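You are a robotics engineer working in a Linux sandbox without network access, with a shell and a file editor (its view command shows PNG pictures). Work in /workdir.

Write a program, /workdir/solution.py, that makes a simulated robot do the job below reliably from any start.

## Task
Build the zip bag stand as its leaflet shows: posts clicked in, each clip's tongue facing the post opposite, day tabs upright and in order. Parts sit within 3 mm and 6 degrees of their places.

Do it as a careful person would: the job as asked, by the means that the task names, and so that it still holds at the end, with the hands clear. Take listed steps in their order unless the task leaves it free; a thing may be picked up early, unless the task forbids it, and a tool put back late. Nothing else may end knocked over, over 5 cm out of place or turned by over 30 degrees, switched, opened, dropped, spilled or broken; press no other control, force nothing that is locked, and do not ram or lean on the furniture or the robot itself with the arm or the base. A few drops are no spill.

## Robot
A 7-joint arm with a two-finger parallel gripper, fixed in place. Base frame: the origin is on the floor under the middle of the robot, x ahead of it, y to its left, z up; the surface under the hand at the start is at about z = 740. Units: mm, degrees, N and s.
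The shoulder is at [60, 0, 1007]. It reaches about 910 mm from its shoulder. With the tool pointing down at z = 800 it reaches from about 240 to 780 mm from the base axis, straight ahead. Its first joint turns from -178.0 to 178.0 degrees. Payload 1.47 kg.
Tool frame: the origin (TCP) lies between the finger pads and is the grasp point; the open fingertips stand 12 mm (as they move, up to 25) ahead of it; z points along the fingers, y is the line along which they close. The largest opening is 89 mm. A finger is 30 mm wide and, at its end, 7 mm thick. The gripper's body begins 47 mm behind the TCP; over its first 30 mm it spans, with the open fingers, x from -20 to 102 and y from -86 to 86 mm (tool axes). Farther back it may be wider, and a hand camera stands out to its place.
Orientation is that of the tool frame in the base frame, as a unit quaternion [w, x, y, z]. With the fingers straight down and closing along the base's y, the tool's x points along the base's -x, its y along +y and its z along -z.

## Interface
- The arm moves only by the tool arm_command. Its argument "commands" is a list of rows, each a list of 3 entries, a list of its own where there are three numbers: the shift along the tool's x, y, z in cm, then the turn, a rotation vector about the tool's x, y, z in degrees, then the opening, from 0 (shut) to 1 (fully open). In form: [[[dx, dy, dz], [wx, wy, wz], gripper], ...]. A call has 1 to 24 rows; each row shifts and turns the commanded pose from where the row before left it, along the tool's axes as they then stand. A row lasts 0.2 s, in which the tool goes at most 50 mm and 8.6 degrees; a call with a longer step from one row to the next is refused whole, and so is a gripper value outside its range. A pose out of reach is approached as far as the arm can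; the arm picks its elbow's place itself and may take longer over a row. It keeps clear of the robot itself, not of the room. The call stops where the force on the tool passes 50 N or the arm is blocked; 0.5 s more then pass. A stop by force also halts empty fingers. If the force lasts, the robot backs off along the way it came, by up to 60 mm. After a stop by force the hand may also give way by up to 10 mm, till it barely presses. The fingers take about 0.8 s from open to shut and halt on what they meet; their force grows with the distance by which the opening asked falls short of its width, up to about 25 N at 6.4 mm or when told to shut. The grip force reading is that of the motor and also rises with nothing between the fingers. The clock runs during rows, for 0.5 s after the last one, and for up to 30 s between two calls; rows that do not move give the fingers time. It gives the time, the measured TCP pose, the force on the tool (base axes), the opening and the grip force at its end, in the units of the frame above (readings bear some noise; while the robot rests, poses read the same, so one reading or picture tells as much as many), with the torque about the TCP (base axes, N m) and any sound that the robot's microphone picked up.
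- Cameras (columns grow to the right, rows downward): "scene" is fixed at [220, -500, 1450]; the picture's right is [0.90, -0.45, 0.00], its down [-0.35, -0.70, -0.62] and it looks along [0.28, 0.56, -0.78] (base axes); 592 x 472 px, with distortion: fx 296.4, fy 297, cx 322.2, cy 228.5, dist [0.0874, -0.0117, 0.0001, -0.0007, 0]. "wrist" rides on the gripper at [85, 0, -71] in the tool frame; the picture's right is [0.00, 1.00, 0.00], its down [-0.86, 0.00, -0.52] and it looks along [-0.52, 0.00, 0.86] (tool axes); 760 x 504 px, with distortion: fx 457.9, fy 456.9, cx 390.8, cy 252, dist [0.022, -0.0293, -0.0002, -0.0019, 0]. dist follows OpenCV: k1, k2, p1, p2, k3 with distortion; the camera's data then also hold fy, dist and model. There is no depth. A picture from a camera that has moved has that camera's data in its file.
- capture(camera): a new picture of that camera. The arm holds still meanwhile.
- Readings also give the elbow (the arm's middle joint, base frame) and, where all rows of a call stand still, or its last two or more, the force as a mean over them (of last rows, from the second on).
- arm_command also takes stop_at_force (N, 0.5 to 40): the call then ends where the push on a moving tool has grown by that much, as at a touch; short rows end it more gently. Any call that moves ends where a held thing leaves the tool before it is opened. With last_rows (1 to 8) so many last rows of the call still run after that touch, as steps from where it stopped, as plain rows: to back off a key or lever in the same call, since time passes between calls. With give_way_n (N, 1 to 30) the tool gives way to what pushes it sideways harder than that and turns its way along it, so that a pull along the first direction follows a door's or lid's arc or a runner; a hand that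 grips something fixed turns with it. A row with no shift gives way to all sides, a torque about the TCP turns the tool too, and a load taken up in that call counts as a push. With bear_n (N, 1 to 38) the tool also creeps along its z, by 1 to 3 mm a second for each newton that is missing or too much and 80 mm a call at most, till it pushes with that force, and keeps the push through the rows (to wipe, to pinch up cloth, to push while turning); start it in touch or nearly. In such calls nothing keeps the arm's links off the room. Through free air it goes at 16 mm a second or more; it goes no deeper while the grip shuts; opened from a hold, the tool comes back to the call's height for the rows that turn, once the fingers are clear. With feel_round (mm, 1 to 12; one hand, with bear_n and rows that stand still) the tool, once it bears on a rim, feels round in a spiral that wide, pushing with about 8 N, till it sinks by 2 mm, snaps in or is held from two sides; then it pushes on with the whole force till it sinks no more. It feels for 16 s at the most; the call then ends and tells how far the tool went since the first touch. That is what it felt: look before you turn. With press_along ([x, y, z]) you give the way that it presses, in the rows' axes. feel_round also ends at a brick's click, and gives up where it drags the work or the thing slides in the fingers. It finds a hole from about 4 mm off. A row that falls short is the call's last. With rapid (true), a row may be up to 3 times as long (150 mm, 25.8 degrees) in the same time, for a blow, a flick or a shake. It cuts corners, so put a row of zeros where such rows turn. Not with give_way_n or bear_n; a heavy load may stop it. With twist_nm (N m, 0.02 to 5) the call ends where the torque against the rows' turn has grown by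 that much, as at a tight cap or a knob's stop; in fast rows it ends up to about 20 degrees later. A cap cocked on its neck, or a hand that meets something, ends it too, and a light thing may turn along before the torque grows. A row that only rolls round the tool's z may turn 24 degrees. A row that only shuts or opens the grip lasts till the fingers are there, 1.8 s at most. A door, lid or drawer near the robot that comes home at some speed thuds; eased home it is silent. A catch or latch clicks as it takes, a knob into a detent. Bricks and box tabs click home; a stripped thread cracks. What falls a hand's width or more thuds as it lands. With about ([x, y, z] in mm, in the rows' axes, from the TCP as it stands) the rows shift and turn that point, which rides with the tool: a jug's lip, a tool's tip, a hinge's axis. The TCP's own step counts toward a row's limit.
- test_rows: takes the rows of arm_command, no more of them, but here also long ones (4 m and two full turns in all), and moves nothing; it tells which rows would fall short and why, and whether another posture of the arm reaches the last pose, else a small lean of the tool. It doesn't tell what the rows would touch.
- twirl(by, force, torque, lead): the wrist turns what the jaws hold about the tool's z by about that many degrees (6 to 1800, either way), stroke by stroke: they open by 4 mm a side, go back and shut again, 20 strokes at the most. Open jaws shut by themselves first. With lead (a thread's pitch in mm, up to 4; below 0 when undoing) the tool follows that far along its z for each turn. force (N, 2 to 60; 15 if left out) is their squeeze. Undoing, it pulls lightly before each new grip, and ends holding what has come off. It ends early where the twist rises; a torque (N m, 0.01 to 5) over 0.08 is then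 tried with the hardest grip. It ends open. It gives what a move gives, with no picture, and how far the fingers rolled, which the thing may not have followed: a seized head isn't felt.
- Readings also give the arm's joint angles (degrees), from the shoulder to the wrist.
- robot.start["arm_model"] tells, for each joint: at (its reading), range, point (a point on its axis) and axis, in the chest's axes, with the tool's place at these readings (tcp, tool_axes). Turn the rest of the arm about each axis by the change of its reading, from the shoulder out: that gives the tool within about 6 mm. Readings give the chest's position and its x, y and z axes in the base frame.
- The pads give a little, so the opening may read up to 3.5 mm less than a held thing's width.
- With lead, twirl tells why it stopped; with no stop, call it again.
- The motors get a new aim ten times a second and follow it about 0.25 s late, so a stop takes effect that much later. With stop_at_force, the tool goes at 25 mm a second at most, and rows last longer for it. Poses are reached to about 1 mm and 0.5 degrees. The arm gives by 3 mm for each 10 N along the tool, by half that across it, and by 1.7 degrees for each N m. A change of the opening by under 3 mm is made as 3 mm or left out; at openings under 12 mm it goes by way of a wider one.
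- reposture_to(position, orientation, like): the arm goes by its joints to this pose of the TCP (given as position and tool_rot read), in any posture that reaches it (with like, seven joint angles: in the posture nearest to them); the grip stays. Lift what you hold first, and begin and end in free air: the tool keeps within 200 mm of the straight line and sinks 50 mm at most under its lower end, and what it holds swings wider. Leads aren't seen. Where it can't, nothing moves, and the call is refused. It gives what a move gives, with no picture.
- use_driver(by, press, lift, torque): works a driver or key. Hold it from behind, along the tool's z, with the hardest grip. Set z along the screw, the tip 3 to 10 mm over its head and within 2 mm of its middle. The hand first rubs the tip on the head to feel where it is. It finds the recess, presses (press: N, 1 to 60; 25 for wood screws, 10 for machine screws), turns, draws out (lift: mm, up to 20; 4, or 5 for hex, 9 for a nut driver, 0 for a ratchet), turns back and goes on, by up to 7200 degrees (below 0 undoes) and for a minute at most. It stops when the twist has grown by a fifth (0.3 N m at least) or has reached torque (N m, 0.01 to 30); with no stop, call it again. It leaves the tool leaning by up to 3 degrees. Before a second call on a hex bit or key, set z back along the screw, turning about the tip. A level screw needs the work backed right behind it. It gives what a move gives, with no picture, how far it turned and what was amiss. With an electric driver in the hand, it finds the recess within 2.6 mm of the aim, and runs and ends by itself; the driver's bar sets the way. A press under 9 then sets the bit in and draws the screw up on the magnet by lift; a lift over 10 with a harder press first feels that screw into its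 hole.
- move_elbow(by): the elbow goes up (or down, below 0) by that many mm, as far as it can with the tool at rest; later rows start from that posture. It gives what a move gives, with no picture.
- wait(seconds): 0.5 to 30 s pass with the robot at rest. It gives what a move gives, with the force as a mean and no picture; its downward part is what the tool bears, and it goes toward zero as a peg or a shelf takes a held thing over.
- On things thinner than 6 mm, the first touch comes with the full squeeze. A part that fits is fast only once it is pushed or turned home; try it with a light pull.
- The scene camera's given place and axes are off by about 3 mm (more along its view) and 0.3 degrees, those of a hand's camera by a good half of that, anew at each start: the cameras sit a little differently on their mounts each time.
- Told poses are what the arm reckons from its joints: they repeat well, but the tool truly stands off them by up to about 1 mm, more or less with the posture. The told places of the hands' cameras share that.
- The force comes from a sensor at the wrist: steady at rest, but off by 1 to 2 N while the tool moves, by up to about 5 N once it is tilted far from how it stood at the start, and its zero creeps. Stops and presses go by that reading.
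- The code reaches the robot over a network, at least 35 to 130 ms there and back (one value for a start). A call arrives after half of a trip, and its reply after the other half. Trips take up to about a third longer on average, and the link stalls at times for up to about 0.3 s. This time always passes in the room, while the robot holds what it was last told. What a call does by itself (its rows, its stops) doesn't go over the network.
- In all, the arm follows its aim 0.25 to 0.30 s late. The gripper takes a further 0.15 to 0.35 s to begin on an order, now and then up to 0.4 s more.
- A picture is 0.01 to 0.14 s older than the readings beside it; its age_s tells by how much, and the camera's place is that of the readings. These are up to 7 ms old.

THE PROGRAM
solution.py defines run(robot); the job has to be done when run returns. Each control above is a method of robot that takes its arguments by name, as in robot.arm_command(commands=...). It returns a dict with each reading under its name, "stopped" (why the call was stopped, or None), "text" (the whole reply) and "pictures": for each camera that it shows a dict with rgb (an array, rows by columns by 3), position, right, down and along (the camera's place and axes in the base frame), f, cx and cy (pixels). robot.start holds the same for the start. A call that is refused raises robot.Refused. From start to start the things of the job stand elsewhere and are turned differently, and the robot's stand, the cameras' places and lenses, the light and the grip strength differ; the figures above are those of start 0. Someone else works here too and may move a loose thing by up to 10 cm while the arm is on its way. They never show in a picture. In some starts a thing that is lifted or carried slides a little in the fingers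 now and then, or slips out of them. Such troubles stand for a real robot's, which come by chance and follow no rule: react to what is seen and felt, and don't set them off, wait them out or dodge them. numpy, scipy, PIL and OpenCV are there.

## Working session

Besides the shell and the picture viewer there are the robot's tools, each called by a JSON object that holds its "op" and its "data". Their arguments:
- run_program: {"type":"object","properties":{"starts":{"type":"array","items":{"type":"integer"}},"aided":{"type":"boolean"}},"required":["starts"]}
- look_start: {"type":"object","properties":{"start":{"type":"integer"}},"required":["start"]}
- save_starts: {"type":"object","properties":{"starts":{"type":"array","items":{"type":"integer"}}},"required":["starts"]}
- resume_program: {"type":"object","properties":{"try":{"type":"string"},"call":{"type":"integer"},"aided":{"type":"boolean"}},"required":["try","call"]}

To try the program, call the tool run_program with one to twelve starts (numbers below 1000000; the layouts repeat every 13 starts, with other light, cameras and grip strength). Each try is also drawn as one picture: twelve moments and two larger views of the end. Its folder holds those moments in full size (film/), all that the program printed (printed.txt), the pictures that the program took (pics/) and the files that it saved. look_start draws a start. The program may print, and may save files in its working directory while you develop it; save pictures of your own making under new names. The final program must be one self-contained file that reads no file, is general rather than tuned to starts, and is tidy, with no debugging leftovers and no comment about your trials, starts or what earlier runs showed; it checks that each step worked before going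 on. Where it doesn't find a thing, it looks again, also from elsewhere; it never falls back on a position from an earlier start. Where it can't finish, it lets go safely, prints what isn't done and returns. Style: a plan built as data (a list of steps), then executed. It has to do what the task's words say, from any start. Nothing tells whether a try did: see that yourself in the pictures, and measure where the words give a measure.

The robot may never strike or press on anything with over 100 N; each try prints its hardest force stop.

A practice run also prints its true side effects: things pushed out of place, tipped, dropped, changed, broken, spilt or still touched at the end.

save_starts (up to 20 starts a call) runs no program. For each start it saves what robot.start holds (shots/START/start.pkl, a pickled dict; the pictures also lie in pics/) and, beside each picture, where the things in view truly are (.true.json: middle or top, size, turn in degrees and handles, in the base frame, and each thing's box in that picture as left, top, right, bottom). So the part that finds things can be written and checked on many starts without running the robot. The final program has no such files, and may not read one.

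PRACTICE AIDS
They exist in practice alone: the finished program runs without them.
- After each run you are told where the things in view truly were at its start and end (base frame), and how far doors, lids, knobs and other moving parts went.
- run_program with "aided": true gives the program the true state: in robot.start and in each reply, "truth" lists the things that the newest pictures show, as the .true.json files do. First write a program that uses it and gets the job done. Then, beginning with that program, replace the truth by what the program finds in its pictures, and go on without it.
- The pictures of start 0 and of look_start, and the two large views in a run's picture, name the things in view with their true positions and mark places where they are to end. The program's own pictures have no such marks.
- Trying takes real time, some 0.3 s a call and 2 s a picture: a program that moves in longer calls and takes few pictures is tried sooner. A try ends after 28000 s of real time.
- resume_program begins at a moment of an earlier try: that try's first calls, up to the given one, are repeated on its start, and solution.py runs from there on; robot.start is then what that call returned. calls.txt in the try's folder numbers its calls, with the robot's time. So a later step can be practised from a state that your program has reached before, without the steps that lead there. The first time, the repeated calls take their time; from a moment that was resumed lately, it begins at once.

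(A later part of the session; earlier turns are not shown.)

```bash
cd /workdir; cat src/60_grasp.py
```

```text
# ---------------------------------------------------------------- grasps

HOVER, CLEARING = 70, 100
COSTLIEST = 40
DEPTHS = (5, 7.5, 10, 14, 21, 34, 48)
MISFITS = sorted(itertools.product((0, -15, 15, -30, 30), (0, -7, 7, -14, 14)), key=lambda misfit: abs(misfit[0]) + 2 * abs(misfit[1]))
Grasp = namedtuple("Grasp", "thing pick hold goal width opening cost")


def lies_flat(shape, pose):
    """Whether a part lies so low that the fingertips have to touch what it lies on."""
    return shape in TABS and abs(pose[2, 1]) > 0.99


def holds(shape, pose, axis, width, fineness):
    """The tool's poses, in a part's frame, at which the pads hold the part across one of its axes.

    The part lies at the given pose. The middles of the pads' contacts and the holds' costs come with them.
    """
    closing, flat = np.eye(3)[axis], lies_flat(shape, pose)
    upward = np.abs(pose[2, :3]).argmax()
    down = -np.eye(3)[upward] * np.sign(pose[2, upward])
    level = frame(axes=np.array([np.cross(closing, down), closing, down]).T)
    solids, skin = placed(inverse(level), shape.solids), placed(inverse(level), shape.skin)
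    face = grid(spaced(skin[:, 0].min(), skin[:, 0].max(), 1.5), [0], spaced(skin[:, 2].min(), skin[:, 2].max(), 1.5))
    face = face[(outside(face + (width / 2 - 0.3) * Y, solids) < 0) & (outside(face + (width / 2 + 0.3) * Y, solids) > 0)]
    offsets = np.linspace(face[:, 0].min() - 8, face[:, 0].max() + 8, 16 * fineness + 1)
    tilt, offset, depth = grid(np.linspace(-75, 75, 10 * fineness + 1), offsets, DEPTHS).T

    def tool():
        height = face[:, 2].min() + depth - 15 * np.abs(np.sin(np.radians(tilt)))
        return frame(np.c_[offset, 0 * offset, height]) @ spin(Y, tilt) @ frame(-fingertip(width) * Z)

    lowest = placed(pose @ level @ tool(), fingers(width)[:2].reshape(-1, 3))[..., 2].min(1)
    ground = max(TABLE, placed(pose, shape.corners)[:, 2].min()) + (0 if flat else 1.5)
    depth = depth - np.maximum(0, ground - lowest) / abs(pose[2, upward])
    tilt, offset, depth = np.unique(np.round(np.c_[tilt, offset, depth], 2), axis=0).T
    tools = tool()

    def between_pads(points, margin):
        x, _, z = np.moveaxis(np.float32(placed(inverse(tools), points)), -1, 0)
        return (np.abs(x) < 15 + margin) & (z < fingertip(width) + margin) & (z > fingertip(width) - 36 - 4 * margin)

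    touched = between_pads(face, 0)
    area = 1.5 ** 2 * touched.sum(1)
    contacts = touched @ face / np.maximum(1, touched.sum(1, keepdims=True))
    needed = 12 if flat else 70
    usable = (area > needed) & ~between_pads(skin[np.abs(skin[:, 1]) > width / 2 + 0.5], 3).any(1)
    lever = np.linalg.norm(contacts, axis=1) / (shape.radius + 15)
    costs = (1.85 * needed / (area + 1)) ** 2 + 2 * lever ** 2 + 1.5 * ((axis, width) != shape.grips[0])
    tools, contacts, costs = level @ tools[usable], placed(level, contacts[usable]), costs[usable]
    tools, contacts, costs = np.vstack([tools, tools @ HALF_TURN]), np.vstack([contacts, contacts]), np.r_[costs, costs]
    costs += (62 / np.linalg.norm(((tools @ CAMERA)[:, :3, 3] - contacts)[:, :2], axis=1)) ** 4
    centres, radii = hand_balls(width, 8)
    free = Obstacles(shape.skin, -np.inf).gap(placed(tools, centres), radii, 4) >= 4
    return tools[free], contacts[free], costs[free]


def lean(tools):
    """What it costs that the fingers do not point straight down."""
    return (np.degrees(np.arccos(np.clip(-tools[..., 2, 2], -1, 1))) / 55) ** 4


def looks_down(tools):
    """Whether the hand camera shows what lies under the tool."""
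    return (tools @ CAMERA)[..., 2, 2] < -0.47


def in_sight(tools, places, obstacles):
    """Whether the hand camera shows a part over its place, with nothing close in front of the lens."""
    eyes = (tools @ CAMERA)[:, :3, 3]
    sight = np.linspace(eyes, (eyes + places) / 2, 5, axis=1) + 30 * Z
    return looks_down(tools) & (obstacles.gap(sight, np.full(5, 15), 1) > 0)


def crowding(tools, width, *obstacles):
    """What it costs that the hand has little room; infinite where it has none. The fingers' ends need less than the rest."""
    (tips, tip_radii), (rest, rest_radii) = hand_balls(width, 0, 4), hand_balls(width, 4)
    room = np.min([some.gap(placed(tools, tips), tip_radii, 6) for some in obstacles], axis=0)
    fits = room > 0.3
    room[fits] = np.minimum(room[fits], obstacles[0].room(placed(tools[fits], rest), rest_radii, 12) / 2)
    return np.where(room > 0.3, ((6 - room) / 3) ** 2, np.inf)


def hazard(tools, width, hazards):
    """What it costs that the hand comes near things that it might knock over."""
    centres, radii = hand_balls(width)
    return ((10 - hazards.gap(placed(tools, centres), radii, 10)) / 2.8) ** 2


def discredit(tools, failures, vicinity):
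    """What it costs that a pose has failed before, or another in its vicinity."""
    return sum(4 * ((distance < 15) & (angle < 20)) + 1.5 * (distance < vicinity)
               for distance, angle in (apart(tools, failure) for failure in failures))


def way_up_is_free(tool, width, lift, obstacles):
    centres, radii = hand_balls(width)
    return obstacles.gap(placed(raised(tool, np.arange(6.0, lift + 6, 6)), centres), radii, 1).min() > 0.2


def placings(tools, width, goals, obstacles, kinematics):
    """What it costs to set a part at each of the goal poses: a table with a row for each hold."""
    puts = goals @ tools[:, None]
    costs = np.where((puts[..., 2, 2] < -0.2) & kinematics.in_reach(raised(puts, CLEARING)), lean(puts), np.inf)
    costs[placed(puts, fingers(width)[:2].reshape(-1, 3))[..., 2].min(-1) < TABLE + 1] = np.inf
    for opening in (width + 10, width):
        some = np.isfinite(costs)
        costs[some] += crowding(puts[some], opening, obstacles) / 2
    some = np.isfinite(costs)
    costs[some] += 5 * ~in_sight(puts[some], goals[np.nonzero(some)[1], :3, 3], obstacles)
    return costs


def plan_grasp(thing, goals, world, arm, limit=COSTLIEST, fineness=1, tolls=0):
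    """The cheapest grasp, under the limit, that takes a part from where it lies to one of the goal poses, each with its toll.

    The fingers may meet the part a little askew and turn it as they shut. Each failure nearby makes room count for more.
    """
    shape, pose, kinematics, best = thing.shape, thing.pose, arm.kinematics, None
    others, own = world.obstacles([thing]), Obstacles(thing.skin, TABLE)
    wariness = 1 + sum(apart(pose, failure)[0] < shape.radius + 30 for failure in world.failed_grasps)
    slack = 3 if lies_flat(shape, pose) else 0
    centres, radii = balls(shape.solids)
    free = others.tree.query(placed(pose, centres))[0] > radii + 2
    if shape in TABS and pose[2, 2] > 0.9:
        tolls = tolls + 3 * (goals[:, :3, 1] @ pose[:3, 1] < 0)
    for axis, width in shape.grips:
        if abs(pose[2, axis]) > 0.5:
            continue
        tools, contacts, hold_costs = holds(shape, pose, axis, width, fineness)
        table = hold_costs[:, None] + placings(tools, width, goals, others, kinematics) + tolls
        some = (table < limit).any(1)
        tools, pivots, table = tools[some], frame(placed(pose, contacts[some])), table[some]
        costs = table.min(1, initial=np.inf)
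        for (skew, roll), gap in itertools.product(MISFITS, (7, 3)):
            misfit = (skew / 15) ** 2 + abs(roll) / 5 + 1.5 * bool(skew) + bool(roll)
            opening = width / np.cos(np.radians(skew)) + np.tan(np.radians(np.abs([skew, roll]))) @ [36, 14] + 2 * gap
            if costs.min(initial=np.inf) + misfit > limit or opening > WIDEST:
                continue
            settled = pivots @ spin(Z, skew) @ spin(np.cross(pose[:3, axis], Z), roll) @ inverse(pivots) @ pose
            tips = np.vstack([fingers(width)[:2], fingers(opening)[:2]]).reshape(-1, 3)
            rise = np.maximum(0, TABLE + 1.3 - slack - placed(settled @ tools, tips)[..., 2].min(1))
            picks = raised(settled @ tools, rise)
            totals = costs + lean(picks) + rise / 3 + misfit + discredit(picks, world.failed_grasps, shape.radius + 10)
            some = np.nonzero((totals < limit) & (rise < 6) & kinematics.in_reach(raised(picks, HOVER)))[0]
            totals[some] += wariness * crowding(raised(picks[some], slack), opening, others, own)
            some = some[totals[some] < limit]
            if skew or roll:
                some = some[others.gap(placed(settled[some], centres[free]), radii[free], 1) > 0]
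            totals[some] += crowding(raised(picks[some], slack), width, others) / 4 + hazard(picks[some], opening, world.hazards)
            for index in some[np.argsort(totals[some])][:12]:
                if totals[index] < limit and way_up_is_free(picks[index], opening, HOVER, others):
                    posture, strain = kinematics.column(picks[index], HOVER, others, arm.joints)
                    for goal in np.argsort(table[index])[:4]:
                        put, total = goals[goal] @ tools[index], totals[index] + table[index, goal] - costs[index] + strain - 2
                        if total + 1 < limit and way_up_is_free(put, width + 10, CLEARING, others):
                            total += kinematics.column(put, CLEARING, others, posture)[1]
                            if total < limit:
                                hold = inverse(settled[index]) @ picks[index]
                                best, limit = Grasp(thing, picks[index], hold, goals[goal], width, opening, total), total - 0.2
    return best


def level_shifts(distances):
    return np.vstack([distance * rotation(Z, np.arange(0.0, 360, 30))[:, 0] for distance in distances])


# ---------------------------------------------------------------- nudges

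Nudge = namedtuple("Nudge", "tool shift on_top place")
POKES = np.array([spin(Z, yaw) @ spin(X, 180) @ spin(Y, tilt) @ spin(X, roll) @ frame((15 * np.sign(tilt), -7 * np.sign(roll), -fingertip(0)))
                  for yaw, tilt, roll in grid(range(0, 360, 30), (0, -25, 25, -45, 45, -60, 60), (0, -20, 20))])


def shoved(thing, point, shift):
    """The poses through which a part goes when a point on its side is pushed by a level shift."""
    poses, inertia = [thing.pose], dot(thing.shape.skin, thing.shape.skin).mean()
    for here, there in itertools.pairwise(np.linspace(point, point + shift, 13)):
        lever = (here - poses[-1][:3, 3]) * [1, 1, 0]
        turn = np.degrees(np.cross(lever, there - here)[2] / (lever @ lever + inertia))
        poses.append(frame(there) @ spin(Z, turn) @ frame(-here) @ poses[-1])
    return np.array(poses)


def pokes(thing, points, away):
    """The poses in which the shut fingers stand just clear of a part, backed away from points on it by one of the given shifts."""
    tools, (centres, radii) = (frame(points)[:, None] @ POKES).reshape(-1, 4, 4), hand_balls(0, 0, 8)
    backed = frame(away)[:, None] @ tools
    clear = Obstacles(thing.skin, TABLE).gap(placed(backed, centres), radii, 2) >= 2
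    return backed[clear.argmax(0), np.arange(len(tools))][clear.any(0)]


def ways_to_move(thing):
    """The part's paths when it is drawn along by its top or pushed at a side, each with the fingers' shift and first poses."""
    points, normals = placed(thing.pose, thing.shape.patches), turned(thing.pose, thing.shape.patch_normals)
    inner = cKDTree(thing.shape.edges).query(thing.shape.patches)[0] > 4.5
    tops, ground = points[inner & (normals[:, 2] > 0.7) & ~thing.shape.patch_dark], thing.solids[..., 2].min()
    if len(tops):
        tools = pokes(thing, tops[np.linspace(0, len(tops) - 1, 12).astype(int)], [3 * Z])
        for shift in level_shifts((25, 50, 80, 120)):
            yield frame(np.linspace(0 * shift, shift, 13)) @ thing.pose, shift, True, tools
    sides = np.nonzero((np.abs(normals[:, 2]) < 0.1) & (np.abs(points[:, 2] - ground - 9) < 3))[0]
    for index in sides[np.linspace(0, len(sides) - 1, min(20, len(sides))).astype(int)] if abs(thing.pose[2, 2]) < 0.1 else []:
        point, away = np.r_[points[index, :2], ground + 3], unit(normals[index] * [1, 1, 0])
        tools = pokes(thing, point[None], np.arange(3, 45, 3)[:, None] * away)
        for length in (25, 45, 65):
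            yield shoved(thing, point, -length * away), -(length + 3) * away, False, tools


def plan_nudge(thing, world, arm, limit):
    """The cheapest way, under the limit, in which the shut fingers can move a part to where it is easy to take."""
    shape, kinematics, others, best = thing.shape, arm.kinematics, world.obstacles([thing]), None
    hollow, (centres, radii), options = world.obstacles([thing], hollow=True), balls(shape.solids, 4), []
    grips = [(width, holds(shape, thing.pose, axis, width, 1)) for axis, width in shape.grips if abs(thing.pose[2, axis]) < 0.5]
    for path, shift, on_top, tools in ways_to_move(thing):
        spheres = placed(raised(path, 3), centres)
        gaps, place = hollow.gap(spheres, radii, 0.5), path[-1, :3, 3]
        if gaps.min() > gaps[0] - 1 and place[0] > 340:
            cost = COSTLIEST + np.linalg.norm(place[:2] - arm.HOME) / 25
            for width, (grip, _, hold_costs) in grips:
                picks = path[-1] @ grip
                spare = sum(kinematics.in_reach(raised(frame(further * unit(place * [1, 1, 0])) @ picks, HOVER)) for further in (4, 14, 25))
                picks, costs = picks[spare > 0], (hold_costs + 1.5 * (3 - spare))[spare > 0]
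                cost = (costs + lean(picks) + crowding(raised(picks, 2), width + 14, others)
                        + hazard(picks, width + 14, world.hazards)).min(initial=cost)
            nearness = 12 - world.hazards.gap(spheres, radii, 12)
            options.append((cost + (nearness.max() - nearness[0]) / 2 - np.linalg.norm(shift) / 100, shift, on_top, tools, place))
    for gain, shift, on_top, tools, place in sorted(options, key=lambda option: option[0])[:30]:
        levers = np.linalg.norm((placed(tools, fingertip(0) * Z[None])[:, 0] - thing.place)[:, :2], axis=1) / shape.radius
        totals = gain + lean(tools) + 3 * np.abs(tools[:, 2, 1]) + (3 + 3 * levers if on_top else 1) + discredit(tools, world.failed_grasps, 0)
        ways = frame(np.linspace(0 * shift, shift, 7))[:, None] @ tools
        some = np.nonzero(kinematics.in_reach(raised(ways, HOVER)).all(0))[0]
        for way in ways:
            some = some[totals[some] < limit]
            totals[some] += (crowding(way[some], 0, others) + hazard(way[some], 0, world.hazards)) / 3
        for index in some[np.argsort(totals[some])][:10]:
            ends, total = ways[[0, -1], index], totals[index]
            if total < limit and all(way_up_is_free(end, 0, HOVER, others) for end in ends):
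                total += max(kinematics.column(end, HOVER, others, arm.joints)[1] for end in ends)
                if total < limit:
                    best, limit = Nudge(tools[index], shift, on_top, place), total - 0.5
    return best
```

```bash
cd /workdir; sed -n 1,290p src/70_build.py
```

```text
# ---------------------------------------------------------------- the job

Step = namedtuple("Step", "what shape seat entry push")
SIDES, ROWS = dict(zip(COLUMNS, ("left", "middle", "right"))), {FAR: "back", NEAR: "front"}

# The leaflet's steps in order: the part's seat in the base's frame, how far it slides in, and the push that ends it.
# A tab stands loose in its slot, so it is only set down.
PLAN = (
    [Step(f"{ROWS[y]} {SIDES[x]} post", POST, frame((x, y, 83)), 20, 24) for y in ROWS for x in SIDES]
    + [Step(f"{ROWS[y]} rail", RAIL, frame((0, y, 81)), 74, 8) for y in ROWS]
    + [Step(f"{ROWS[y]} {SIDES[x]} clip", CLIP, frame((x, y, 139.6)) @ facing @ frame(-3.95 * Y), 22, 12)
       for y, facing in ((FAR, SAME), (NEAR, HALF_TURN)) for x in SIDES]
    + [Step(tab.name, tab, frame((x, FRONT, 41)), 12, 0) for tab, x in zip(TABS, COLUMNS)])

NEARLY = np.array([3, 3, 0.3, 0.2, 0.2, 3])
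STANDING = np.array([3, 3, 0.5, 0.05, 0.05, 1])
IN_HAND = np.array([8, 0.7, 8, 0.5, 8, 0.5])
SLIDING = np.array([8, 0.7, 8, 0.05, 0.1, 0.05])
SEATED = np.array([2, 2, 2, 2, 2, 2])


class Builder:
    """Looks, picks and seats. While a part is held, grip is its pose in the tool frame."""

    EYE_HEIGHT = 1170

    def __init__(self, robot):
        self.arm, self.world = Arm(robot), World()
        self.held, self.grip, self.held_width, self.misses, self.nudges = None, SAME, 0.0, 0, 0
        self.done, self.doubts = {}, []
        self.chance = np.random.default_rng(0)

    @property
    def load(self):
        """The blocks of the held part in the tool frame."""
        return placed(self.grip, self.held.shape.solids) if self.held else NO_SOLIDS

    @property
    def body(self):
        return balls(np.vstack([hand(self.arm.opening), self.load]))

    # ------------------------------------------------------------ getting about

    def headroom(self, pose, least, body, obstacles):
        """The lowest height over a pose, from the least on, at which the hand has room all round."""
        heights = least + np.arange(0.0, 110, 10)
        tools = raised(pose, heights)
        room = obstacles.room(placed(tools, body[0]), body[1], 26)
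        return heights[np.where(self.arm.kinematics.in_reach(tools), room, -np.inf).argmax()]

    def rise_clear(self, body, obstacles):
        height = self.headroom(self.arm.aim, 0, body, obstacles)
        if height:
            self.arm.feel(raised(self.arm.aim, height), 8, 5)

    def set_opening(self, width):
        """Opens or shuts the empty fingers, after rising till they have room for that."""
        if abs(width - self.arm.opening) > 1:
            sweep = [hand(width)] + [fingers(between) for between in np.linspace(self.arm.opening, width, 5)]
            self.rise_clear(balls(np.vstack(sweep)), self.world.obstacles())
            self.arm.grip(width)

    def go_above(self, pose, lift, obstacles=None):
        """Takes the tool to a height over a pose, in a posture from which it can go straight down."""
        arm, body, obstacles = self.arm, self.body, obstacles or self.world.obstacles([self.held])
        self.rise_clear(body, obstacles)
        self.check_hold()
        height = self.headroom(pose, lift, body, obstacles)
        if height == lift or arm.kinematics.column(pose, height, obstacles, arm.joints)[0] is None:
            arm.travel(pose, lift, body, obstacles)
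        else:
            arm.travel(pose, height, body, obstacles)
            if arm.feel(raised(pose, lift), 5, 5) > 5:
                raise Setback("the way down is not free", pose[:3, 3])

    # ------------------------------------------------------------ looking

    def look(self, eye, target, heading, obstacles):
        """Takes a picture from an eye point, with the picture's top towards a heading; None if the hand cannot get there."""
        along = unit(target - eye)
        right = unit(np.cross(along, rotation(Z, heading)[:, 0]))
        pose = frame(eye, np.array([right, np.cross(along, right), along]).T) @ inverse(CAMERA)
        centres, radii = self.body
        if obstacles.room(placed(pose, centres), radii, 30) < 30:
            return None
        try:
            self.go_above(pose, 0, obstacles)
        except NoWay:
            return None
        return self.arm.view(self.load)

    def look_around(self, target, distance, headings):
        obstacles = self.world.obstacles([self.held])
        views = [self.look(target + distance * rotation(Z, heading) @ [0.5, 0, 0.87], target, heading, obstacles) for heading in headings]
        return [view for view in views if view]

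    def scan(self, area):
        """Pictures from an uneven grid over an area; where the hand cannot be overhead, it looks from further in."""
        views, obstacles = [], self.world.obstacles([self.held])
        if not self.held:
            self.set_opening(0)
        for row, x in enumerate(spaced(*area[:, 0], 115)):
            for y in spaced(*area[:, 1], 120)[::(-1) ** row]:
                spot = np.array([x, y]) + self.chance.uniform(-22, 22, 2)
                for share in (0, 0.15, 0.3, 0.45):
                    eye = np.r_[spot + share * (Arm.HOME - spot), self.EYE_HEIGHT]
                    view = self.look(eye, np.r_[(spot + eye[:2]) / 2, TABLE], 0, obstacles)
                    if view:
                        views.append(view)
                        break
        return views

    def survey(self):
        """Maps the table, corrects the camera's place on the hand by the base's edges, and finds the kit."""
        world, arm = self.world, self.arm
        arm.reach(raised(arm.aim, max(0, 1080 - arm.aim[2, 3])))
        views = self.scan(np.array([[380.0, -340], [800, 380]]))
        world.map_walls(views)
        views += self.scan(np.array([[380.0, -580], [800, -340]])) + self.scan(np.array([[800.0, -340], [900, 380]]))
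        world.map_walls(views)
        if not world.find_base(views, WORKSPACE):
            raise Setback("the base was not found")
        self.make_map(views, self.look_around(world.base.place, 400, (-130, -65, 65, 130)))

    def make_map(self, views, around):
        world, arm = self.world, self.arm
        arm.errors = calibrate([world.base], views + around, arm.errors, (8, 5, 3, 2, 1.5, 1))
        world.find_parts(views, WORKSPACE)
        arm.errors = calibrate(world.things, views + around, arm.errors, (3, 2, 1.5, 1))
        world.find_parts(views, WORKSPACE)
        cloud = edge_cloud(views)
        world.find_clutter(cloud, WORKSPACE)
        world.scenery = world.foreign(cloud[cloud[:, 2] > TABLE])

    def rescan(self, area):
        """Maps an area anew, and looks closely at parts that are in doubt and at what might be a lost one."""
        world = self.world
        earlier = list(world.things)
        trusted = [thing.pose for thing in earlier if np.linalg.norm(thing.place[:2] - area.mean(0)) > 10]
        views = self.scan(np.clip(area, [[380, -640], [690, -330]], [[590, 130], [900, 440]]))
        if within(world.base.place, area + [[-120], [120]]):
            world.find_base(views, np.clip(area + [[-250], [250]], *WORKSPACE))
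        world.find_parts(views, area, self.held, 0.44 if area is WORKSPACE else 0.52)
        for step in PLAN:
            if step.what not in self.done and step.shape in world.lacking:
                world.admit(step.shape, self.goals(step)[:1], views, spread=SEATED)
        cloud = edge_cloud(views)
        world.find_clutter(cloud, area, self.held)
        if not self.held:
            for thing in [thing for thing in world.things if thing.shape.grips and thing.seat is None]:
                distances, angles = apart(np.array(trusted), thing.pose)
                if not ((distances < 4) & (angles < 5)).any():
                    world.find_stray(self.look_closely(thing.place, views), thing.place, thing)
            for thing in earlier:
                if thing.shape in world.lacking and all(apart(thing.pose, other.pose)[0] > 10 for other in world.all(thing.shape)):
                    world.find_stray(self.look_closely(thing.place, views), thing.place, thing)
            for place in itertools.islice(world.suspects(cloud[within(cloud, area)], views), 4):
                if world.lacking:
                    world.find_stray(self.look_closely(place, views), place)

    def look_closely(self, place, views):
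        """Pictures of a place from all sides, made up by the nearest of the given ones."""
        close = self.look_around(place, 250, range(-160, 161, 80)) + self.look_around(place, 320, range(120, -121, -80))
        return views_of(frame(place), close + views, 12)

    def locate_base(self, views):
        """Corrects the base's pose by fresh views."""
        world = self.world
        others = np.vstack([world.solids(world.base.pose, [world.base, self.held] + world.built), placed(self.arm.pose, self.load)])
        match = fit(Assembly(world.built), world.base.pose, views, others, STANDING, reaches=(4, 3, 2, 1.2, 0.8, 0.6))
        if match.support < 0.5:
            raise Setback("the base is not where it was seen", world.base.place)
        world.move_base(match.pose)

    # ------------------------------------------------------------ choosing a grasp

    def goals(self, step):
        return self.world.base.pose @ step.seat @ step.shape.twins

    def free_spot(self):
        """A place on the table in front of the robot with room around it."""
        spots = grid(range(380, 520, 20), range(-300, 300, 20), [TABLE + 10])
        room = np.minimum(170, self.world.obstacles([self.held]).tree.query(spots)[0])
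        return spots[(room - 0.05 * np.linalg.norm(spots[:, :2] - Arm.HOME, axis=1)).argmax()] - 10 * Z

    def layings(self, shape):
        """The poses in which a part may be laid down on a free spot, by its rests, its turns and its twins. Tabs lie flat."""
        turns = frame(self.free_spot()) @ spin(Z, np.arange(0.0, 360, 90))
        rests = np.array(shape.rests[1:] if shape in TABS else shape.rests)
        return turns[:, None] @ rests[:, None, None] @ shape.twins[:2]

    def plan_relay(self, parts, step, limit, fineness):
        """The best grasp that lays a part down where, or in such a way that, it is easier to take to its seat.

        Its cost takes in that of the next grasp. Where there is none, a laying must at least right the part somewhat.
        """
        world, arm, layings, best = self.world, self.arm, self.layings(step.shape), None
        onward = [plan_grasp(Thing(step.shape, pose), self.goals(step), world, arm, 10) for pose in layings[:, :, 0].reshape(-1, 4, 4)]
        costs = np.repeat([grasp.cost + 2 if grasp else np.inf for grasp in onward], layings.shape[2])
        layings = layings.reshape(-1, 4, 4)
        for part in parts:
            tolls = np.where(np.isinf(costs) & (layings[:, 2, 2] > part.pose[2, 2] + 0.5), 9, costs)
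            some = np.isfinite(tolls)
            best = plan_grasp(part, layings[some], world, arm, best.cost - 0.5 if best else limit, fineness, tolls[some]) or best
        return best

    def best_grasp(self, parts, step):
        """The best grasp of any of the parts, and whether it leads straight to the seat. Awkward ones are sought more finely."""
        best, direct = None, False
        for fineness in (1, 3):
            for part in parts:
                grasp = plan_grasp(part, self.goals(step), self.world, self.arm, best.cost - 0.5 if best else COSTLIEST, fineness)
                best, direct = (grasp, True) if grasp else (best, direct)
            if not best or best.cost > 6:
                grasp = self.plan_relay(parts, step, best.cost - 0.5 if best else COSTLIEST, fineness)
                best, direct = (grasp, False) if grasp else (best, direct)
            if best and best.cost < 9:
                break
        return best, direct

    def choose(self, step):
        """The grasp for a step, and whether it leads straight to the seat.

        Parts by the base go first, as the growing stand hems them in. Where all grasps are bad, a part is moved into the open.
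        """
        loose = sorted(self.world.loose(step.shape), key=lambda part: np.linalg.norm(part.place[:2] - Arm.HOME))
        for parts, bearable in ((list(filter(self.world.lies_by_base, loose)), 12), (loose, COSTLIEST)):
            best, direct = self.best_grasp(parts, step) if parts else (None, False)
            for part in parts if not best or best.cost > 12 else []:
                self.nudge(part, best.cost - 3 * self.nudges if best else 2 * COSTLIEST)
            if best and best.cost < bearable:
                return best, direct
        raise Setback(f"no {step.shape.name} can be taken", WORKSPACE)

    def placing(self, goals):
        """The index of the goal that is best reached with the part as it is held, or None."""
        kinematics, obstacles, hold = self.arm.kinematics, self.world.obstacles([self.held]), inverse(self.grip)
        costs = placings(hold[None], self.held_width, goals, obstacles, kinematics)[0]
        costs += [kinematics.column(goal @ hold, CLEARING, obstacles, self.arm.joints)[1] for goal in goals]
        return int(np.argmin(costs)) if np.isfinite(min(costs)) else None

    # ------------------------------------------------------------ taking up and laying down

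    def pick(self, grasp):
        """Takes a part up, after a close look at how it lies."""
        arm, world, thing = self.arm, self.world, grasp.thing
        world.failed_grasps.append(grasp.pick)
        self.set_opening(grasp.opening)
        self.go_above(grasp.pick, HOVER)
        match = world.recognise(thing.shape, thing.pose, [arm.view()], [thing], NEARLY, loyalty=0.12)
        if match.support < 0.5:
            raise Setback(f"the {thing.shape.name} is not where it was seen", thing.place)
        (distance, angle), before, thing.pose = apart(match.pose, thing.pose), thing.pose, match.pose
        if distance > 5 or angle > 6:
            raise Setback(f"the {thing.shape.name} lies otherwise than it seemed")
        yaw = Rotation.from_matrix(thing.pose[:3, :3] @ before[:3, :3].T).as_rotvec(degrees=True)[2]
        pick = frame(thing.place) @ spin(Z, yaw) @ frame(-before[:3, 3]) @ grasp.pick
        arm.reach(raised(pick, HOVER))
        if arm.feel(raised(pick, 6)) > 4:
            raise Setback("the fingers met something", thing.place)
        arm.feel(raised(pick, -5 if lies_flat(thing.shape, thing.pose) else 0), stride=1)
        if arm.reading["stopped"]:
            arm.relax(0.3 - pick[2, 2] * (fingertip(grasp.width) - fingertip(grasp.opening)))
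        grip = inverse(arm.aim) @ pick @ inverse(grasp.hold)
        arm.grip(0)
        if not -2.5 < arm.width - grasp.width < 5:
            arm.grip(grasp.opening)
            raise Setback(f"the fingers did not close squarely on the {thing.shape.name}", thing.place)
        self.held, self.grip, self.held_width, self.misses, self.nudges = thing, grip, grasp.width, 0, 0
        self.lift()
        world.failed_grasps.pop()
        self.measure_grip(arm.view())

    def nudge(self, thing, limit):
        """Moves a part into the open with the shut fingers, if there is a way that costs less than the limit."""
        arm, nudge = self.arm, plan_nudge(thing, self.world, self.arm, limit)
        if nudge:
            self.nudges += 1
            self.world.failed_grasps.append(nudge.tool)
            self.set_opening(0)
            self.go_above(nudge.tool, HOVER)
            if arm.feel(raised(nudge.tool, 3 * nudge.on_top), 3) < 3:
                if nudge.on_top and arm.feel(raised(nudge.tool, -11), 3, 1) > 3:
                    arm.relax()
                    arm.glide(raised(arm.aim, -2))
                arm.feel(frame(nudge.shift) @ arm.aim, 9 if nudge.on_top else 4, 3)
            raise Setback(f"the {thing.shape.name} had to be moved into the open", nudge.place)
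```

```bash
cd /workdir; sed -n 291,600p src/70_build.py; cat dev/x_log.py dev/rep.py
```

```text
    def lift(self):
        """Raises the held part, first drawing it out from under anything that might overhang it. One that catches is put back."""
        arm, world, shifts = self.arm, self.world, level_shifts(range(0, 61, 10))
        centres, radii = balls(placed(arm.aim, self.load))
        columns = np.linspace(shifts + 12 * Z, shifts + 108 * Z, 9)[:, :, None] + centres
        overhead = Obstacles(np.vstack([world.clutter] + [part.skin for part in world.built]), TABLE)
        room = overhead.gap(columns, radii, 16).min(0)
        if room[0] < 6:
            centres, radii = self.body
            ways = np.linspace(shifts / 6, shifts, 6)[:, :, None] + placed(raised(arm.aim, 3), centres)
            free = world.obstacles([self.held], hollow=True).gap(ways, radii, 1).min(0) > -1.5
            shift = shifts[np.where(free, room - 0.1 * np.linalg.norm(shifts, axis=1), -99).argmax()]
            arm.feel(raised(arm.aim, 3))
            arm.feel(frame(shift) @ arm.aim, 6, 3)
        start, thing = arm.aim, self.held
        short = arm.feel(raised(start, HOVER), 7, 5)
        self.check_hold()
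        if short > 10:
            arm.feel(start)
            self.release()
            raise Setback(f"the {thing.shape.name} caught on something", thing.place)

    def check_hold(self):
        if self.held and self.arm.width < self.held_width - 3.5:
            self.world.things.remove(self.held)
            name, self.held = self.held.shape.name, None
            raise Setback(f"the {name} slipped out", self.arm.pose[:3, 3])

    def measure_grip(self, view):
        """Finds how the held part sits between the fingers, trying further afield if it has slid.

        The outline of a small part tells little of its turn, so that has to show clearly to be believed.
        """
        shape, pads, best = self.held.shape, frame((0, 0, 15)), Match(SAME, 0.0)
        others = np.vstack([NO_SOLIDS] + [part.solids for part in self.world.built])
        slides = sorted(grid((0, -7, 7), (0, -7, 7), (0, -12, 12, -25, 25, -45, 45)), key=lambda slide: np.abs(slide).sum())
        for x, z, angle in slides:
            firm = shape.radius < 50 and not angle
            guess = view.tool @ pads @ frame((x, 0, z)) @ spin(Y, angle) @ inverse(pads) @ self.grip
            match = fit(shape, guess, [view], others, SLIDING if firm else IN_HAND, view.tool[:3, :3], (3, 2, 1.2, 0.8, 0.6))
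            merit = match.support - (0.12 if shape.radius < 50 and angle else 0)
            best = Match(match.pose, merit) if merit > best.support + 0.04 else best
            if best.support > 0.72:
                break
        if best.support < 0.45:
            raise Setback(f"the {shape.name} cannot be made out in the fingers")
        self.grip = inverse(view.tool) @ best.pose

    def release(self):
        """Lets the held part go where it is and rises clear of it. Returns a picture taken on the way."""
        arm, thing = self.arm, self.held
        thing.pose, self.held = arm.pose @ self.grip, None
        arm.grip(self.held_width + 10)
        arm.feel(raised(arm.aim, 30), 8, 5)
        view = arm.view()
        arm.feel(raised(arm.aim, CLEARING - 30), 8, 5)
        return view

    def lay_down(self, goal=None):
        """Lays the held part on a free spot, at the given pose or else however suits the grip."""
        arm, thing = self.arm, self.held
        for goals in self.layings(thing.shape) if goal is None else []:
            index = self.placing(goals.reshape(-1, 4, 4))
            if index is not None:
                goal = goals.reshape(-1, 4, 4)[index]
                break
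        if goal is None:
            put = frame(self.free_spot()) @ spin(X, 180)
            goal = put @ self.grip
            goal = raised(goal, TABLE - np.vstack([placed(goal, thing.shape.corners), placed(put, fingers(0)[0])])[:, 2].min())
        put = goal @ inverse(self.grip)
        self.go_above(put, CLEARING)
        arm.feel(raised(put, 4))
        arm.feel(raised(put, -3), 2, 0.7)
        self.check_hold()
        view = self.release()
        match = self.world.recognise(thing.shape, goal, [view], [thing], loyalty=0.12)
        if match.support < 0.5:
            raise Setback(f"the {thing.shape.name} is not seen where it was laid", thing.place)
        thing.pose = match.pose

    # ------------------------------------------------------------ seating

    def go_round(self, pose):
        """Goes round the stand to the front of a pose. A tab that fell between the rows would be out of reach."""
        base = self.world.base.pose
        (x, y, _), (column, _, height) = placed(inverse(base), np.array([self.arm.pose[:3, 3], pose[:3, 3]]))
        side, front = np.copysign(220, x), FRONT - 55
        corners = [(side, 120)] * int(y > FAR and abs(x) < 180) + [(side, front), (column, front)] * int(y > FRONT + 20)
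        for corner in corners:
            with contextlib.suppress(NoWay):
                self.go_above(frame(placed(base, np.array([[*corner, height]]))[0], pose[:3, :3]), 0)

    def line_up(self, step):
        """Brings the held part just over its seat, by pictures that show both. Returns the tool's pose for the seat."""
        arm, twin = self.arm, self.placing(self.goals(step))
        if twin is None:
            raise Setback("the grip does not suit the seat")
        put = self.goals(step)[twin] @ inverse(self.grip)
        if step.shape in TABS:
            self.go_round(raised(put, CLEARING))
        self.go_above(put, CLEARING)
        for _ in range(3):
            arm.feel(raised(put, step.entry + 10), 4, 5)
            self.check_hold()
            view = arm.view()
            self.measure_grip(view)
            if looks_down(put):
                self.locate_base([view])
            before, put = put, self.goals(step)[twin] @ inverse(self.grip)
            distance, angle = apart(before, put)
            if distance < 4 and angle < 3:
                arm.feel(raised(put, step.entry + 7))
                return frame(np.clip(put[:3, 3] - arm.pose[:3, 3], -1.5, 1.5) * [1, 1, 0]) @ put
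            if distance > 12 or angle > 10:
                break
            arm.feel(raised(put, step.entry + 20))
        raise Setback("the part or the base has shifted")

    def slide_in(self, step, put):
        """Slides the held part down, feeling round for the way if it catches. Returns the seat's pose if it got well in."""
        arm = self.arm
        arm.feel(raised(put, 2), 5, 2)
        if 5 < arm.pose[2, 3] - put[2, 3] < step.entry + 5:
            arm.feel_round(2.5, 8)
            arm.relax()
            put = raised(arm.aim, put[2, 3] - arm.aim[2, 3])
            if arm.pose[2, 3] - put[2, 3] > 5:
                arm.feel(raised(put, 2), 5, 2)
        return put if arm.pose[2, 3] - put[2, 3] < max(5, step.entry / 2) else None

    def seat(self, step):
        """Slides the held part into its seat, pushes it home and lets it go. One that jams is drawn out, if it comes freely."""
        arm, thing, over = self.arm, self.held, self.line_up(step)
        calm, put = arm.force, self.slide_in(step, over)
        self.check_hold()
        if put is None:
            arm.relax()
            if arm.feel(raised(over, step.entry + 15), 7, 2) < 16:
                raise Setback("the part did not find its seat", thing.place if self.misses else None)
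            put = raised(arm.aim, over[2, 3] - arm.aim[2, 3])
        if step.push:
            heard = arm.glide(raised(put, -step.push - 2), 1.5, stop_at_force=step.push)
            arm.relax()
        else:
            heard = arm.glide(raised(put, -2), 0.5, stop_at_force=1.5)
            self.ease(calm)
        self.check_hold()
        view = self.release()
        self.count_in(step, thing, "snap" in heard)
        pose = self.sighted(step, [view])
        if pose is None or not self.sits(step, pose):
            self.inspect([step], thing.place, 300)

    def ease(self, calm):
        """Moves the held tab off the wall of its slot, which would tip it as it is let go; calm is the force in free air."""
        arm, normal = self.arm, (self.arm.aim @ self.grip)[:3, 1]
        arm.glide(raised(arm.aim, 0.4))
        for overshoot in (0.6, 0.4, 0.3):
            push = (arm.force - calm) @ normal
            if abs(push) > 0.5:
                arm.glide(frame((0.35 * push + overshoot * np.sign(push)) * normal) @ arm.aim)

    def count_in(self, step, thing, clicked):
        """Counts a part as built in. A post that was not heard to click is pressed first."""
        thing.seat, self.done[step.what] = step.seat, thing
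        self.world.move_base(self.world.base.pose)
        if step.shape is POST and not clicked:
            self.press(step)

    def press(self, step):
        """Presses on a part's top with the shut fingers."""
        arm, thing, obstacles = self.arm, self.done[step.what], self.world.obstacles()
        top = frame(np.r_[thing.place[:2], thing.solids[..., 2].max() + fingertip(0)])
        tools = top @ spin(Z, np.arange(0.0, 360, 90)) @ spin(X, 180)
        tool = min(tools, key=lambda tool: arm.kinematics.column(tool, 40, obstacles, arm.joints)[1])
        self.set_opening(0)
        self.go_above(tool, 40)
        arm.feel(raised(tool, -2), 4, 2)
        arm.glide(raised(arm.aim, -25), 1.5, stop_at_force=1.4 * step.push)
        arm.relax()
        arm.reach(raised(tool, 50))

    def sits(self, step, pose):
        """Whether a pose is that of a step's seat, as nearly as pictures can tell. A leaning tab may yet lean further."""
        shift, angle = pose[:3, 3] - self.goals(step)[0, :3, 3], apart(pose, self.goals(step))[1].min()
        return np.hypot(*shift[:2]) < 4 and -5 < shift[2] < 2.5 and angle < (6 if step.push else 4.8)

    def sighted(self, step, views):
        """Where the views show a step's part near its seat, or None."""
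        thing = self.done[step.what]
        match = self.world.recognise(thing.shape, thing.pose, views, [thing], SEATED, loyalty=0.12)
        return match.pose if match.support > 0.5 else None

    def inspect(self, steps, target, distance):
        """Looks at built parts from several sides; those that are not at their seats count as loose again."""
        self.set_opening(0)
        views = self.look_around(target, distance, (-160, -115, -60, 0, 60, 115, 160))
        self.locate_base(views)
        poses = [(step, self.sighted(step, views)) for step in steps]
        amiss = [(step, pose) for step, pose in poses if pose is None or not self.sits(step, pose)]
        for step, pose in amiss:
            thing = self.done.pop(step.what)
            thing.seat, thing.pose = None, thing.pose if pose is None else pose
            self.doubts += [thing.place] if pose is None or step.push else []
        if amiss:
            raise Setback("not in its seat: " + ", ".join(step.what for step, _ in amiss))

    # ------------------------------------------------------------ the whole

    def recover(self):
        """Gets the hand out into the open and looks at the places in doubt."""
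        arm = self.arm
        self.check_hold()
        arm.relax()
        arm.feel(raised(arm.aim, np.clip(900 - arm.aim[2, 3], 1, 80)), 12, 5)
        if self.held and self.misses > 1:
            self.doubts.append(self.free_spot())
            self.lay_down()
        while self.doubts:
            place = self.doubts[-1]
            self.rescan(place if place is WORKSPACE else place[:2] + [[-165], [165]])
            self.doubts = [other for other in self.doubts if other is WORKSPACE is not place
                           or place is not WORKSPACE and np.linalg.norm((other - place)[:2]) > 60]

    def do(self, step):
        """Does a step, unless a part is found to be in its seat after all."""
        for thing in self.world.loose(step.shape):
            if not self.held and self.sits(step, thing.pose):
                return self.count_in(step, thing, False)
        while not self.held:
            grasp, direct = self.choose(step)
            self.pick(grasp)
            if not direct:
                self.lay_down(grasp.goal)
        self.seat(step)

    def build(self):
        """Works through the plan, taking it up again after each setback, till all is checked or too much has gone wrong."""
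        setbacks = Counter()
        while setbacks[len(self.done)] < 12:
            try:
                if self.world.floor > TABLE:
                    self.survey()
                elif setbacks:
                    self.recover()
                for step in PLAN:
                    if step.what not in self.done:
                        self.do(step)
                self.inspect(PLAN, self.world.base.place + 70 * Z, 380)
                return True
            except Setback as setback:
                print(f"After {len(self.done)} parts: {setback}")
                self.misses += 1
                setbacks[len(self.done)] += 3 if setback.place is WORKSPACE else 1
                self.doubts += [] if setback.place is None else [setback.place]
        return False

    def withdraw(self):
        """Lays down what is held and takes the hand up and away."""
        if self.held:
            self.lay_down()
        self.go_above(frame((*Arm.HOME, 1050)) @ spin(X, 180), 0)


def run(robot):
    builder = Builder(robot)
    checked = builder.build()
    try:
        builder.withdraw()
    except Setback as setback:
        print(f"On withdrawing: {setback}")
    missing = [step.what for step in PLAN if step.what not in builder.done]
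    print("The stand is built." if checked else "Not done: " + ", ".join(missing + ["the last check"]))
import pickle,time,json,functools,resource,traceback
np.set_printoptions(suppress=True,linewidth=200,precision=1)
_LOG=open('log.txt','a'); _S=dict(depth=0,t=0.0,n=0,pic=0,truth=[])
def log(*a): print('%6.1f c%-4d'%(_S['t'],_S['n']),'  '*_S['depth'],*a,file=_LOG,flush=True)
def _p(T): return '%s r%s'%(T[:3,3].round(1),Rotation.from_matrix(T[:3,:3]).as_rotvec(degrees=True).round(1))
def _d(A,B):
    return 'd%s r%s'%((B[:3,3]-A[:3,3]).round(2).tolist(),Rotation.from_matrix(B[:3,:3]@A[:3,:3].T).as_rotvec(degrees=True).round(1).tolist())
def _wrap(cls,name,pre=None,post=None):
    f=getattr(cls,name)
    @functools.wraps(f)
    def g(self,*a,**k):
        st=pre(self,*a,**k) if pre else None
        if isinstance(st,str): log(name,st)
        _S['depth']+=1
        try: r=f(self,*a,**k)
        except Setback as e:
            if not getattr(e,'logged',0): log('!!',name,'SETBACK',e); e.logged=1
            raise
        finally: _S['depth']-=1
        if post:
            s=post(self,r,st,*a,**k)
            if s: log(name,'->',s)
        return r
    setattr(cls,name,g)
def _save(b,name):
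    w=b.world; th=w.things
    pickle.dump(dict(things=[(t.shape.name,t.pose,t.seat) for t in th],clutter=w.clutter,scenery=w.scenery,walls=w.walls,errors=b.arm.errors,done={k:th.index(v) for k,v in b.done.items() if v in th},n=_S['n'],joints=b.arm.joints),open(name,'wb'))
_tilt=lambda T:np.degrees(np.arccos(np.clip(-T[2,2],-1,1)))
def _do(b,s):
    _save(b,'w_%s.pkl'%s.what.replace(' ','_')); return '======== '+s.what+' cpu %.0f rss %d'%(time.process_time(),resource.getrusage(0).ru_maxrss/1e3)
_wrap(Builder,'do',_do)
_wrap(Builder,'survey',lambda b:'',lambda b,r,st:'%s err %s base %s'%({s.name:len(b.world.all(s)) for s in KIT if len(b.world.all(s))!=KIT[s]},np.round(b.arm.errors,2).tolist(),_p(b.world.base.pose)))
_wrap(Builder,'choose',None,lambda b,r,st,s:'%s at %s cost %.1f tilt %.0f/%.0f open %.0f/%.0f'%('direct' if r[1] else 'RELAY',r[0].thing.place.round(),r[0].cost,_tilt(r[0].pick),_tilt(r[0].goal@r[0].hold),r[0].opening,r[0].width))
_wrap(Builder,'nudge',lambda b,t,l:'%s %s limit %.1f'%(t.shape.name,t.place.round(),l))
for _n in 'pick lift lay_down line_up seat press inspect recover withdraw release'.split():
    if hasattr(Builder,_n): _wrap(Builder,_n,lambda b,*a,**k:'')
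_wrap(Builder,'rescan',lambda b,a,*r:str(a.round().tolist()),lambda b,r,st,*a:'%s'%({s.name:len(b.world.all(s)) for s in KIT if len(b.world.all(s))!=KIT[s]}))
_wrap(Builder,'measure_grip',lambda b,*a,**k:b.grip.copy(),lambda b,r,st,*a,**k:'pic %d sup %.2f '%(_S['pic'],_S.get('sup',0))+_d(st,b.grip))
_wrap(Builder,'locate_base',lambda b,*a,**k:b.world.base.pose.copy(),lambda b,r,st,*a,**k:'sup %.2f '%_S.get('sup',0)+_d(st,b.world.base.pose))
_wrap(Builder,'sighted',None,lambda b,r,st,s,*a,**k:'%s %s %s'%(s.what,r is not None and b.sits(s,r),_S.get('rec')))
def _rec(w,r,st,shape,pose,views,*a,**k):
    _S['rec']='sup %.2f '%r.support+_d(pose,r.pose)
    if len(views)==1 and a and a[0] and a[0][0].seat is None: return 'pic %d %s '%(_S['pic'],shape.name)+_S['rec']
_wrap(World,'recognise',None,_rec)
_fit=fit
def fit(*a,**k):
    m=_fit(*a,**k); _S['sup']=m.support; return m
def _gl(a,r,st,target,*s,**k):
    rd=a.reading
    if k or rd['stopped'] or r.strip('[]None'):
        return 'short %s F%s w%.1f %s %s %s'%((target[:3,3]-a.pose[:3,3]).round(1),np.array(rd['wrist_force']),a.width,k,'STOP '+str(rd['stopped'])[:50] if rd['stopped'] else '',r if r.strip('[]None') else '')
_wrap(Arm,'glide',None,_gl)
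_wrap(Arm,'grip',None,lambda a,r,st,w:'%.1f: %.1f F%s'%(w,a.width,np.array(a.reading['wrist_force'])))
_wrap(Arm,'reach',None,lambda a,r,st,t,*s:None if r else 'FAILED '+_d(a.pose,t)+a.reading['text'][:200])
class _Proxy:
    def __init__(s,robot): s.r=robot; s.Refused=robot.Refused; s.start=robot.start
    def __getattr__(s,n):
        def f(**k):
            _S['n']+=1
            try: o=getattr(s.r,n)(**k)
            except s.Refused as e:
                log('refused',n,np.round(k.get('like',0)),str(e)[:100]); raise
            _S['t']=o.get('time_s',_S['t']); _S['last']=o
            if o.get('pictures'): _S['pic']+=1
            if n=='capture':
                v=_S['b'].arm; _S['truth']=((o.get('truth') or [])+_S['truth'])[:40]
                print(json.dumps(dict(pic=_S['pic'],joints=v.joints.tolist(),width=v.width,truth=o.get('truth'))),file=open('caps.jsonl','a'))
            if n!='arm_command' and (o.get('heard') or o.get('stopped')): log(n,o.get('heard'),o.get('stopped'))
            return o
        return f
_init=Builder.__init__
def _binit(b,robot): _init(b,robot); _S['b']=b
Builder.__init__=_binit
_run=run
def run(robot):
    try: _run(_Proxy(robot))
    except Exception: log(traceback.format_exc()); raise
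    finally: log('END cpu %.0f rss %d'%(time.process_time(),resource.getrusage(0).ru_maxrss/1e3)); _save(_S['b'],'w_end.pkl')
_wrap(Arm,'feel_round',lambda a,*r:a.pose.copy(),lambda a,r,st,*k:_d(st,a.pose)+' F%s '%np.array(a.reading['wrist_force'])+str(a.reading['stopped'])+' '+str(a.reading.get('heard'))+' | '+a.reading['text'].split('\n')[0][:200])

_print=print
def print(*a,**k):
    if k or 'one' in str(a[0])[:8] or 'built' in str(a[0]): _print(str(a[0])[:60],*a[1:],**k) if not k else _print(*a,**k)

def _near(shape,place):
    T=[x for x in (_S.get('truth') or []) if shape.name.split()[-1] in x['name']]
    x=min(T,key=lambda x:np.linalg.norm(place-x['centre']),default=None)
    return 'truth %s t%s y%s'%(x['centre'],x['tilt'],x['yaw']) if x else ''
def _fs(w,r,st,views,place,doubted=None):
    new=[t for t in w.things if t not in st]
    return 'pic %d at %s %d views %s | '%(_S['pic'],place.round(),len(views),'doubted '+doubted.shape.name if doubted else 'suspect')+'; '.join('%s %s t%.0f y%.0f %s'%(t.shape.name,t.place.round(1),np.degrees(np.arccos(np.clip(t.pose[2,2],-1,1))),np.degrees(np.arctan2(t.pose[1,0],t.pose[0,0])),_near(t.shape,t.place)) for t in new)+' lacking %s'%[s.name for s in w.lacking]
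def _fs0(w,*a):
    _save(_S['b'],'w_s%d.pkl'%_S['pic']); return list(w.things)
_wrap(World,'find_stray',_fs0,_fs)

_pn=plan_nudge
def plan_nudge(t,w,a,l):
    n=_pn(t,w,a,l); log('plan_nudge',n and (n.on_top,n.shift.round(),n.place.round(),n.tool[:3,2].round(1))); return n
_wrap(Builder,'ease',lambda b,c:(b.arm.aim.copy(),b.arm.force-c),lambda b,r,st,c:'F%s -> F%s '%(st[1],b.arm.force-c)+_d(st[0],b.arm.aim))
"""Short report of runs: python3 dev/rep.py 013"""
import sys,glob,re
for run in sorted(glob.glob(f'/workdir/runs/{sys.argv[1]}*'),key=lambda r:int(r.split('start')[1])):
    L=open(run+'/log.txt').read().split('\n'); step=''; out=[]; n=lambda k:sum(k in l for l in L)
    for l in L:
        m=re.search('======== (.*) cpu',l)
        if m: step=m.group(1)
        big=False
        m=re.search(r'measure_grip -> .* d\[(.*)\] r\[(.*)\]',l)
        if m: big=max(abs(float(x)) for x in m.group(1).split(','))>3.5 or abs(float(m.group(2).split(',')[1]))>6
        if big or any(k in l for k in ('SETBACK','left the tool','Traceback','Error','FAILED',' press ',' False sup','plan_nudge','INJECT','TRIAL','find_stray ->','blocked','passed')) or ('rescan ->' in l and '{}' not in l) or ('survey ->' in l and '-> {}' not in l):
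            out.append('   '+step+': '+re.sub(' +',' ',l.strip())[:150].split(' ',1)[1])
    print(run.split('/')[-1],[re.sub(' +',' ',l) for l in L if 'END' in l],'relays',n('RELAY'),'feel_round',n('feel_round ->'),'refused',n('refused'),'snaps',n('snap'))
    print('\n'.join(out[:int(sys.argv[2]) if len(sys.argv)>2 else 14]+['   ... %d in all'%len(out)]*(len(out)>14)))
```

```bash
cd /workdir; cp -r src tmp/src_v6; python3 dev/build.py dev/x_log.py; python3 -m pyflakes solution.py 2>/dev/null | head; python3 -c "import ast;ast.parse(open('solution.py').read())"; grep -c resume solution.py; cat dev/build.py
```

```text
2120 lines
0
import sys,glob
s=''.join(open(f).read() for f in sorted(glob.glob('/workdir/src/*.py')))
for extra in sys.argv[1:]: s+='\n\n'+open(extra).read()
open('/workdir/solution.py','w').write(s)
compile(s,'solution.py','exec'); print(len(s.splitlines()),'lines')
```

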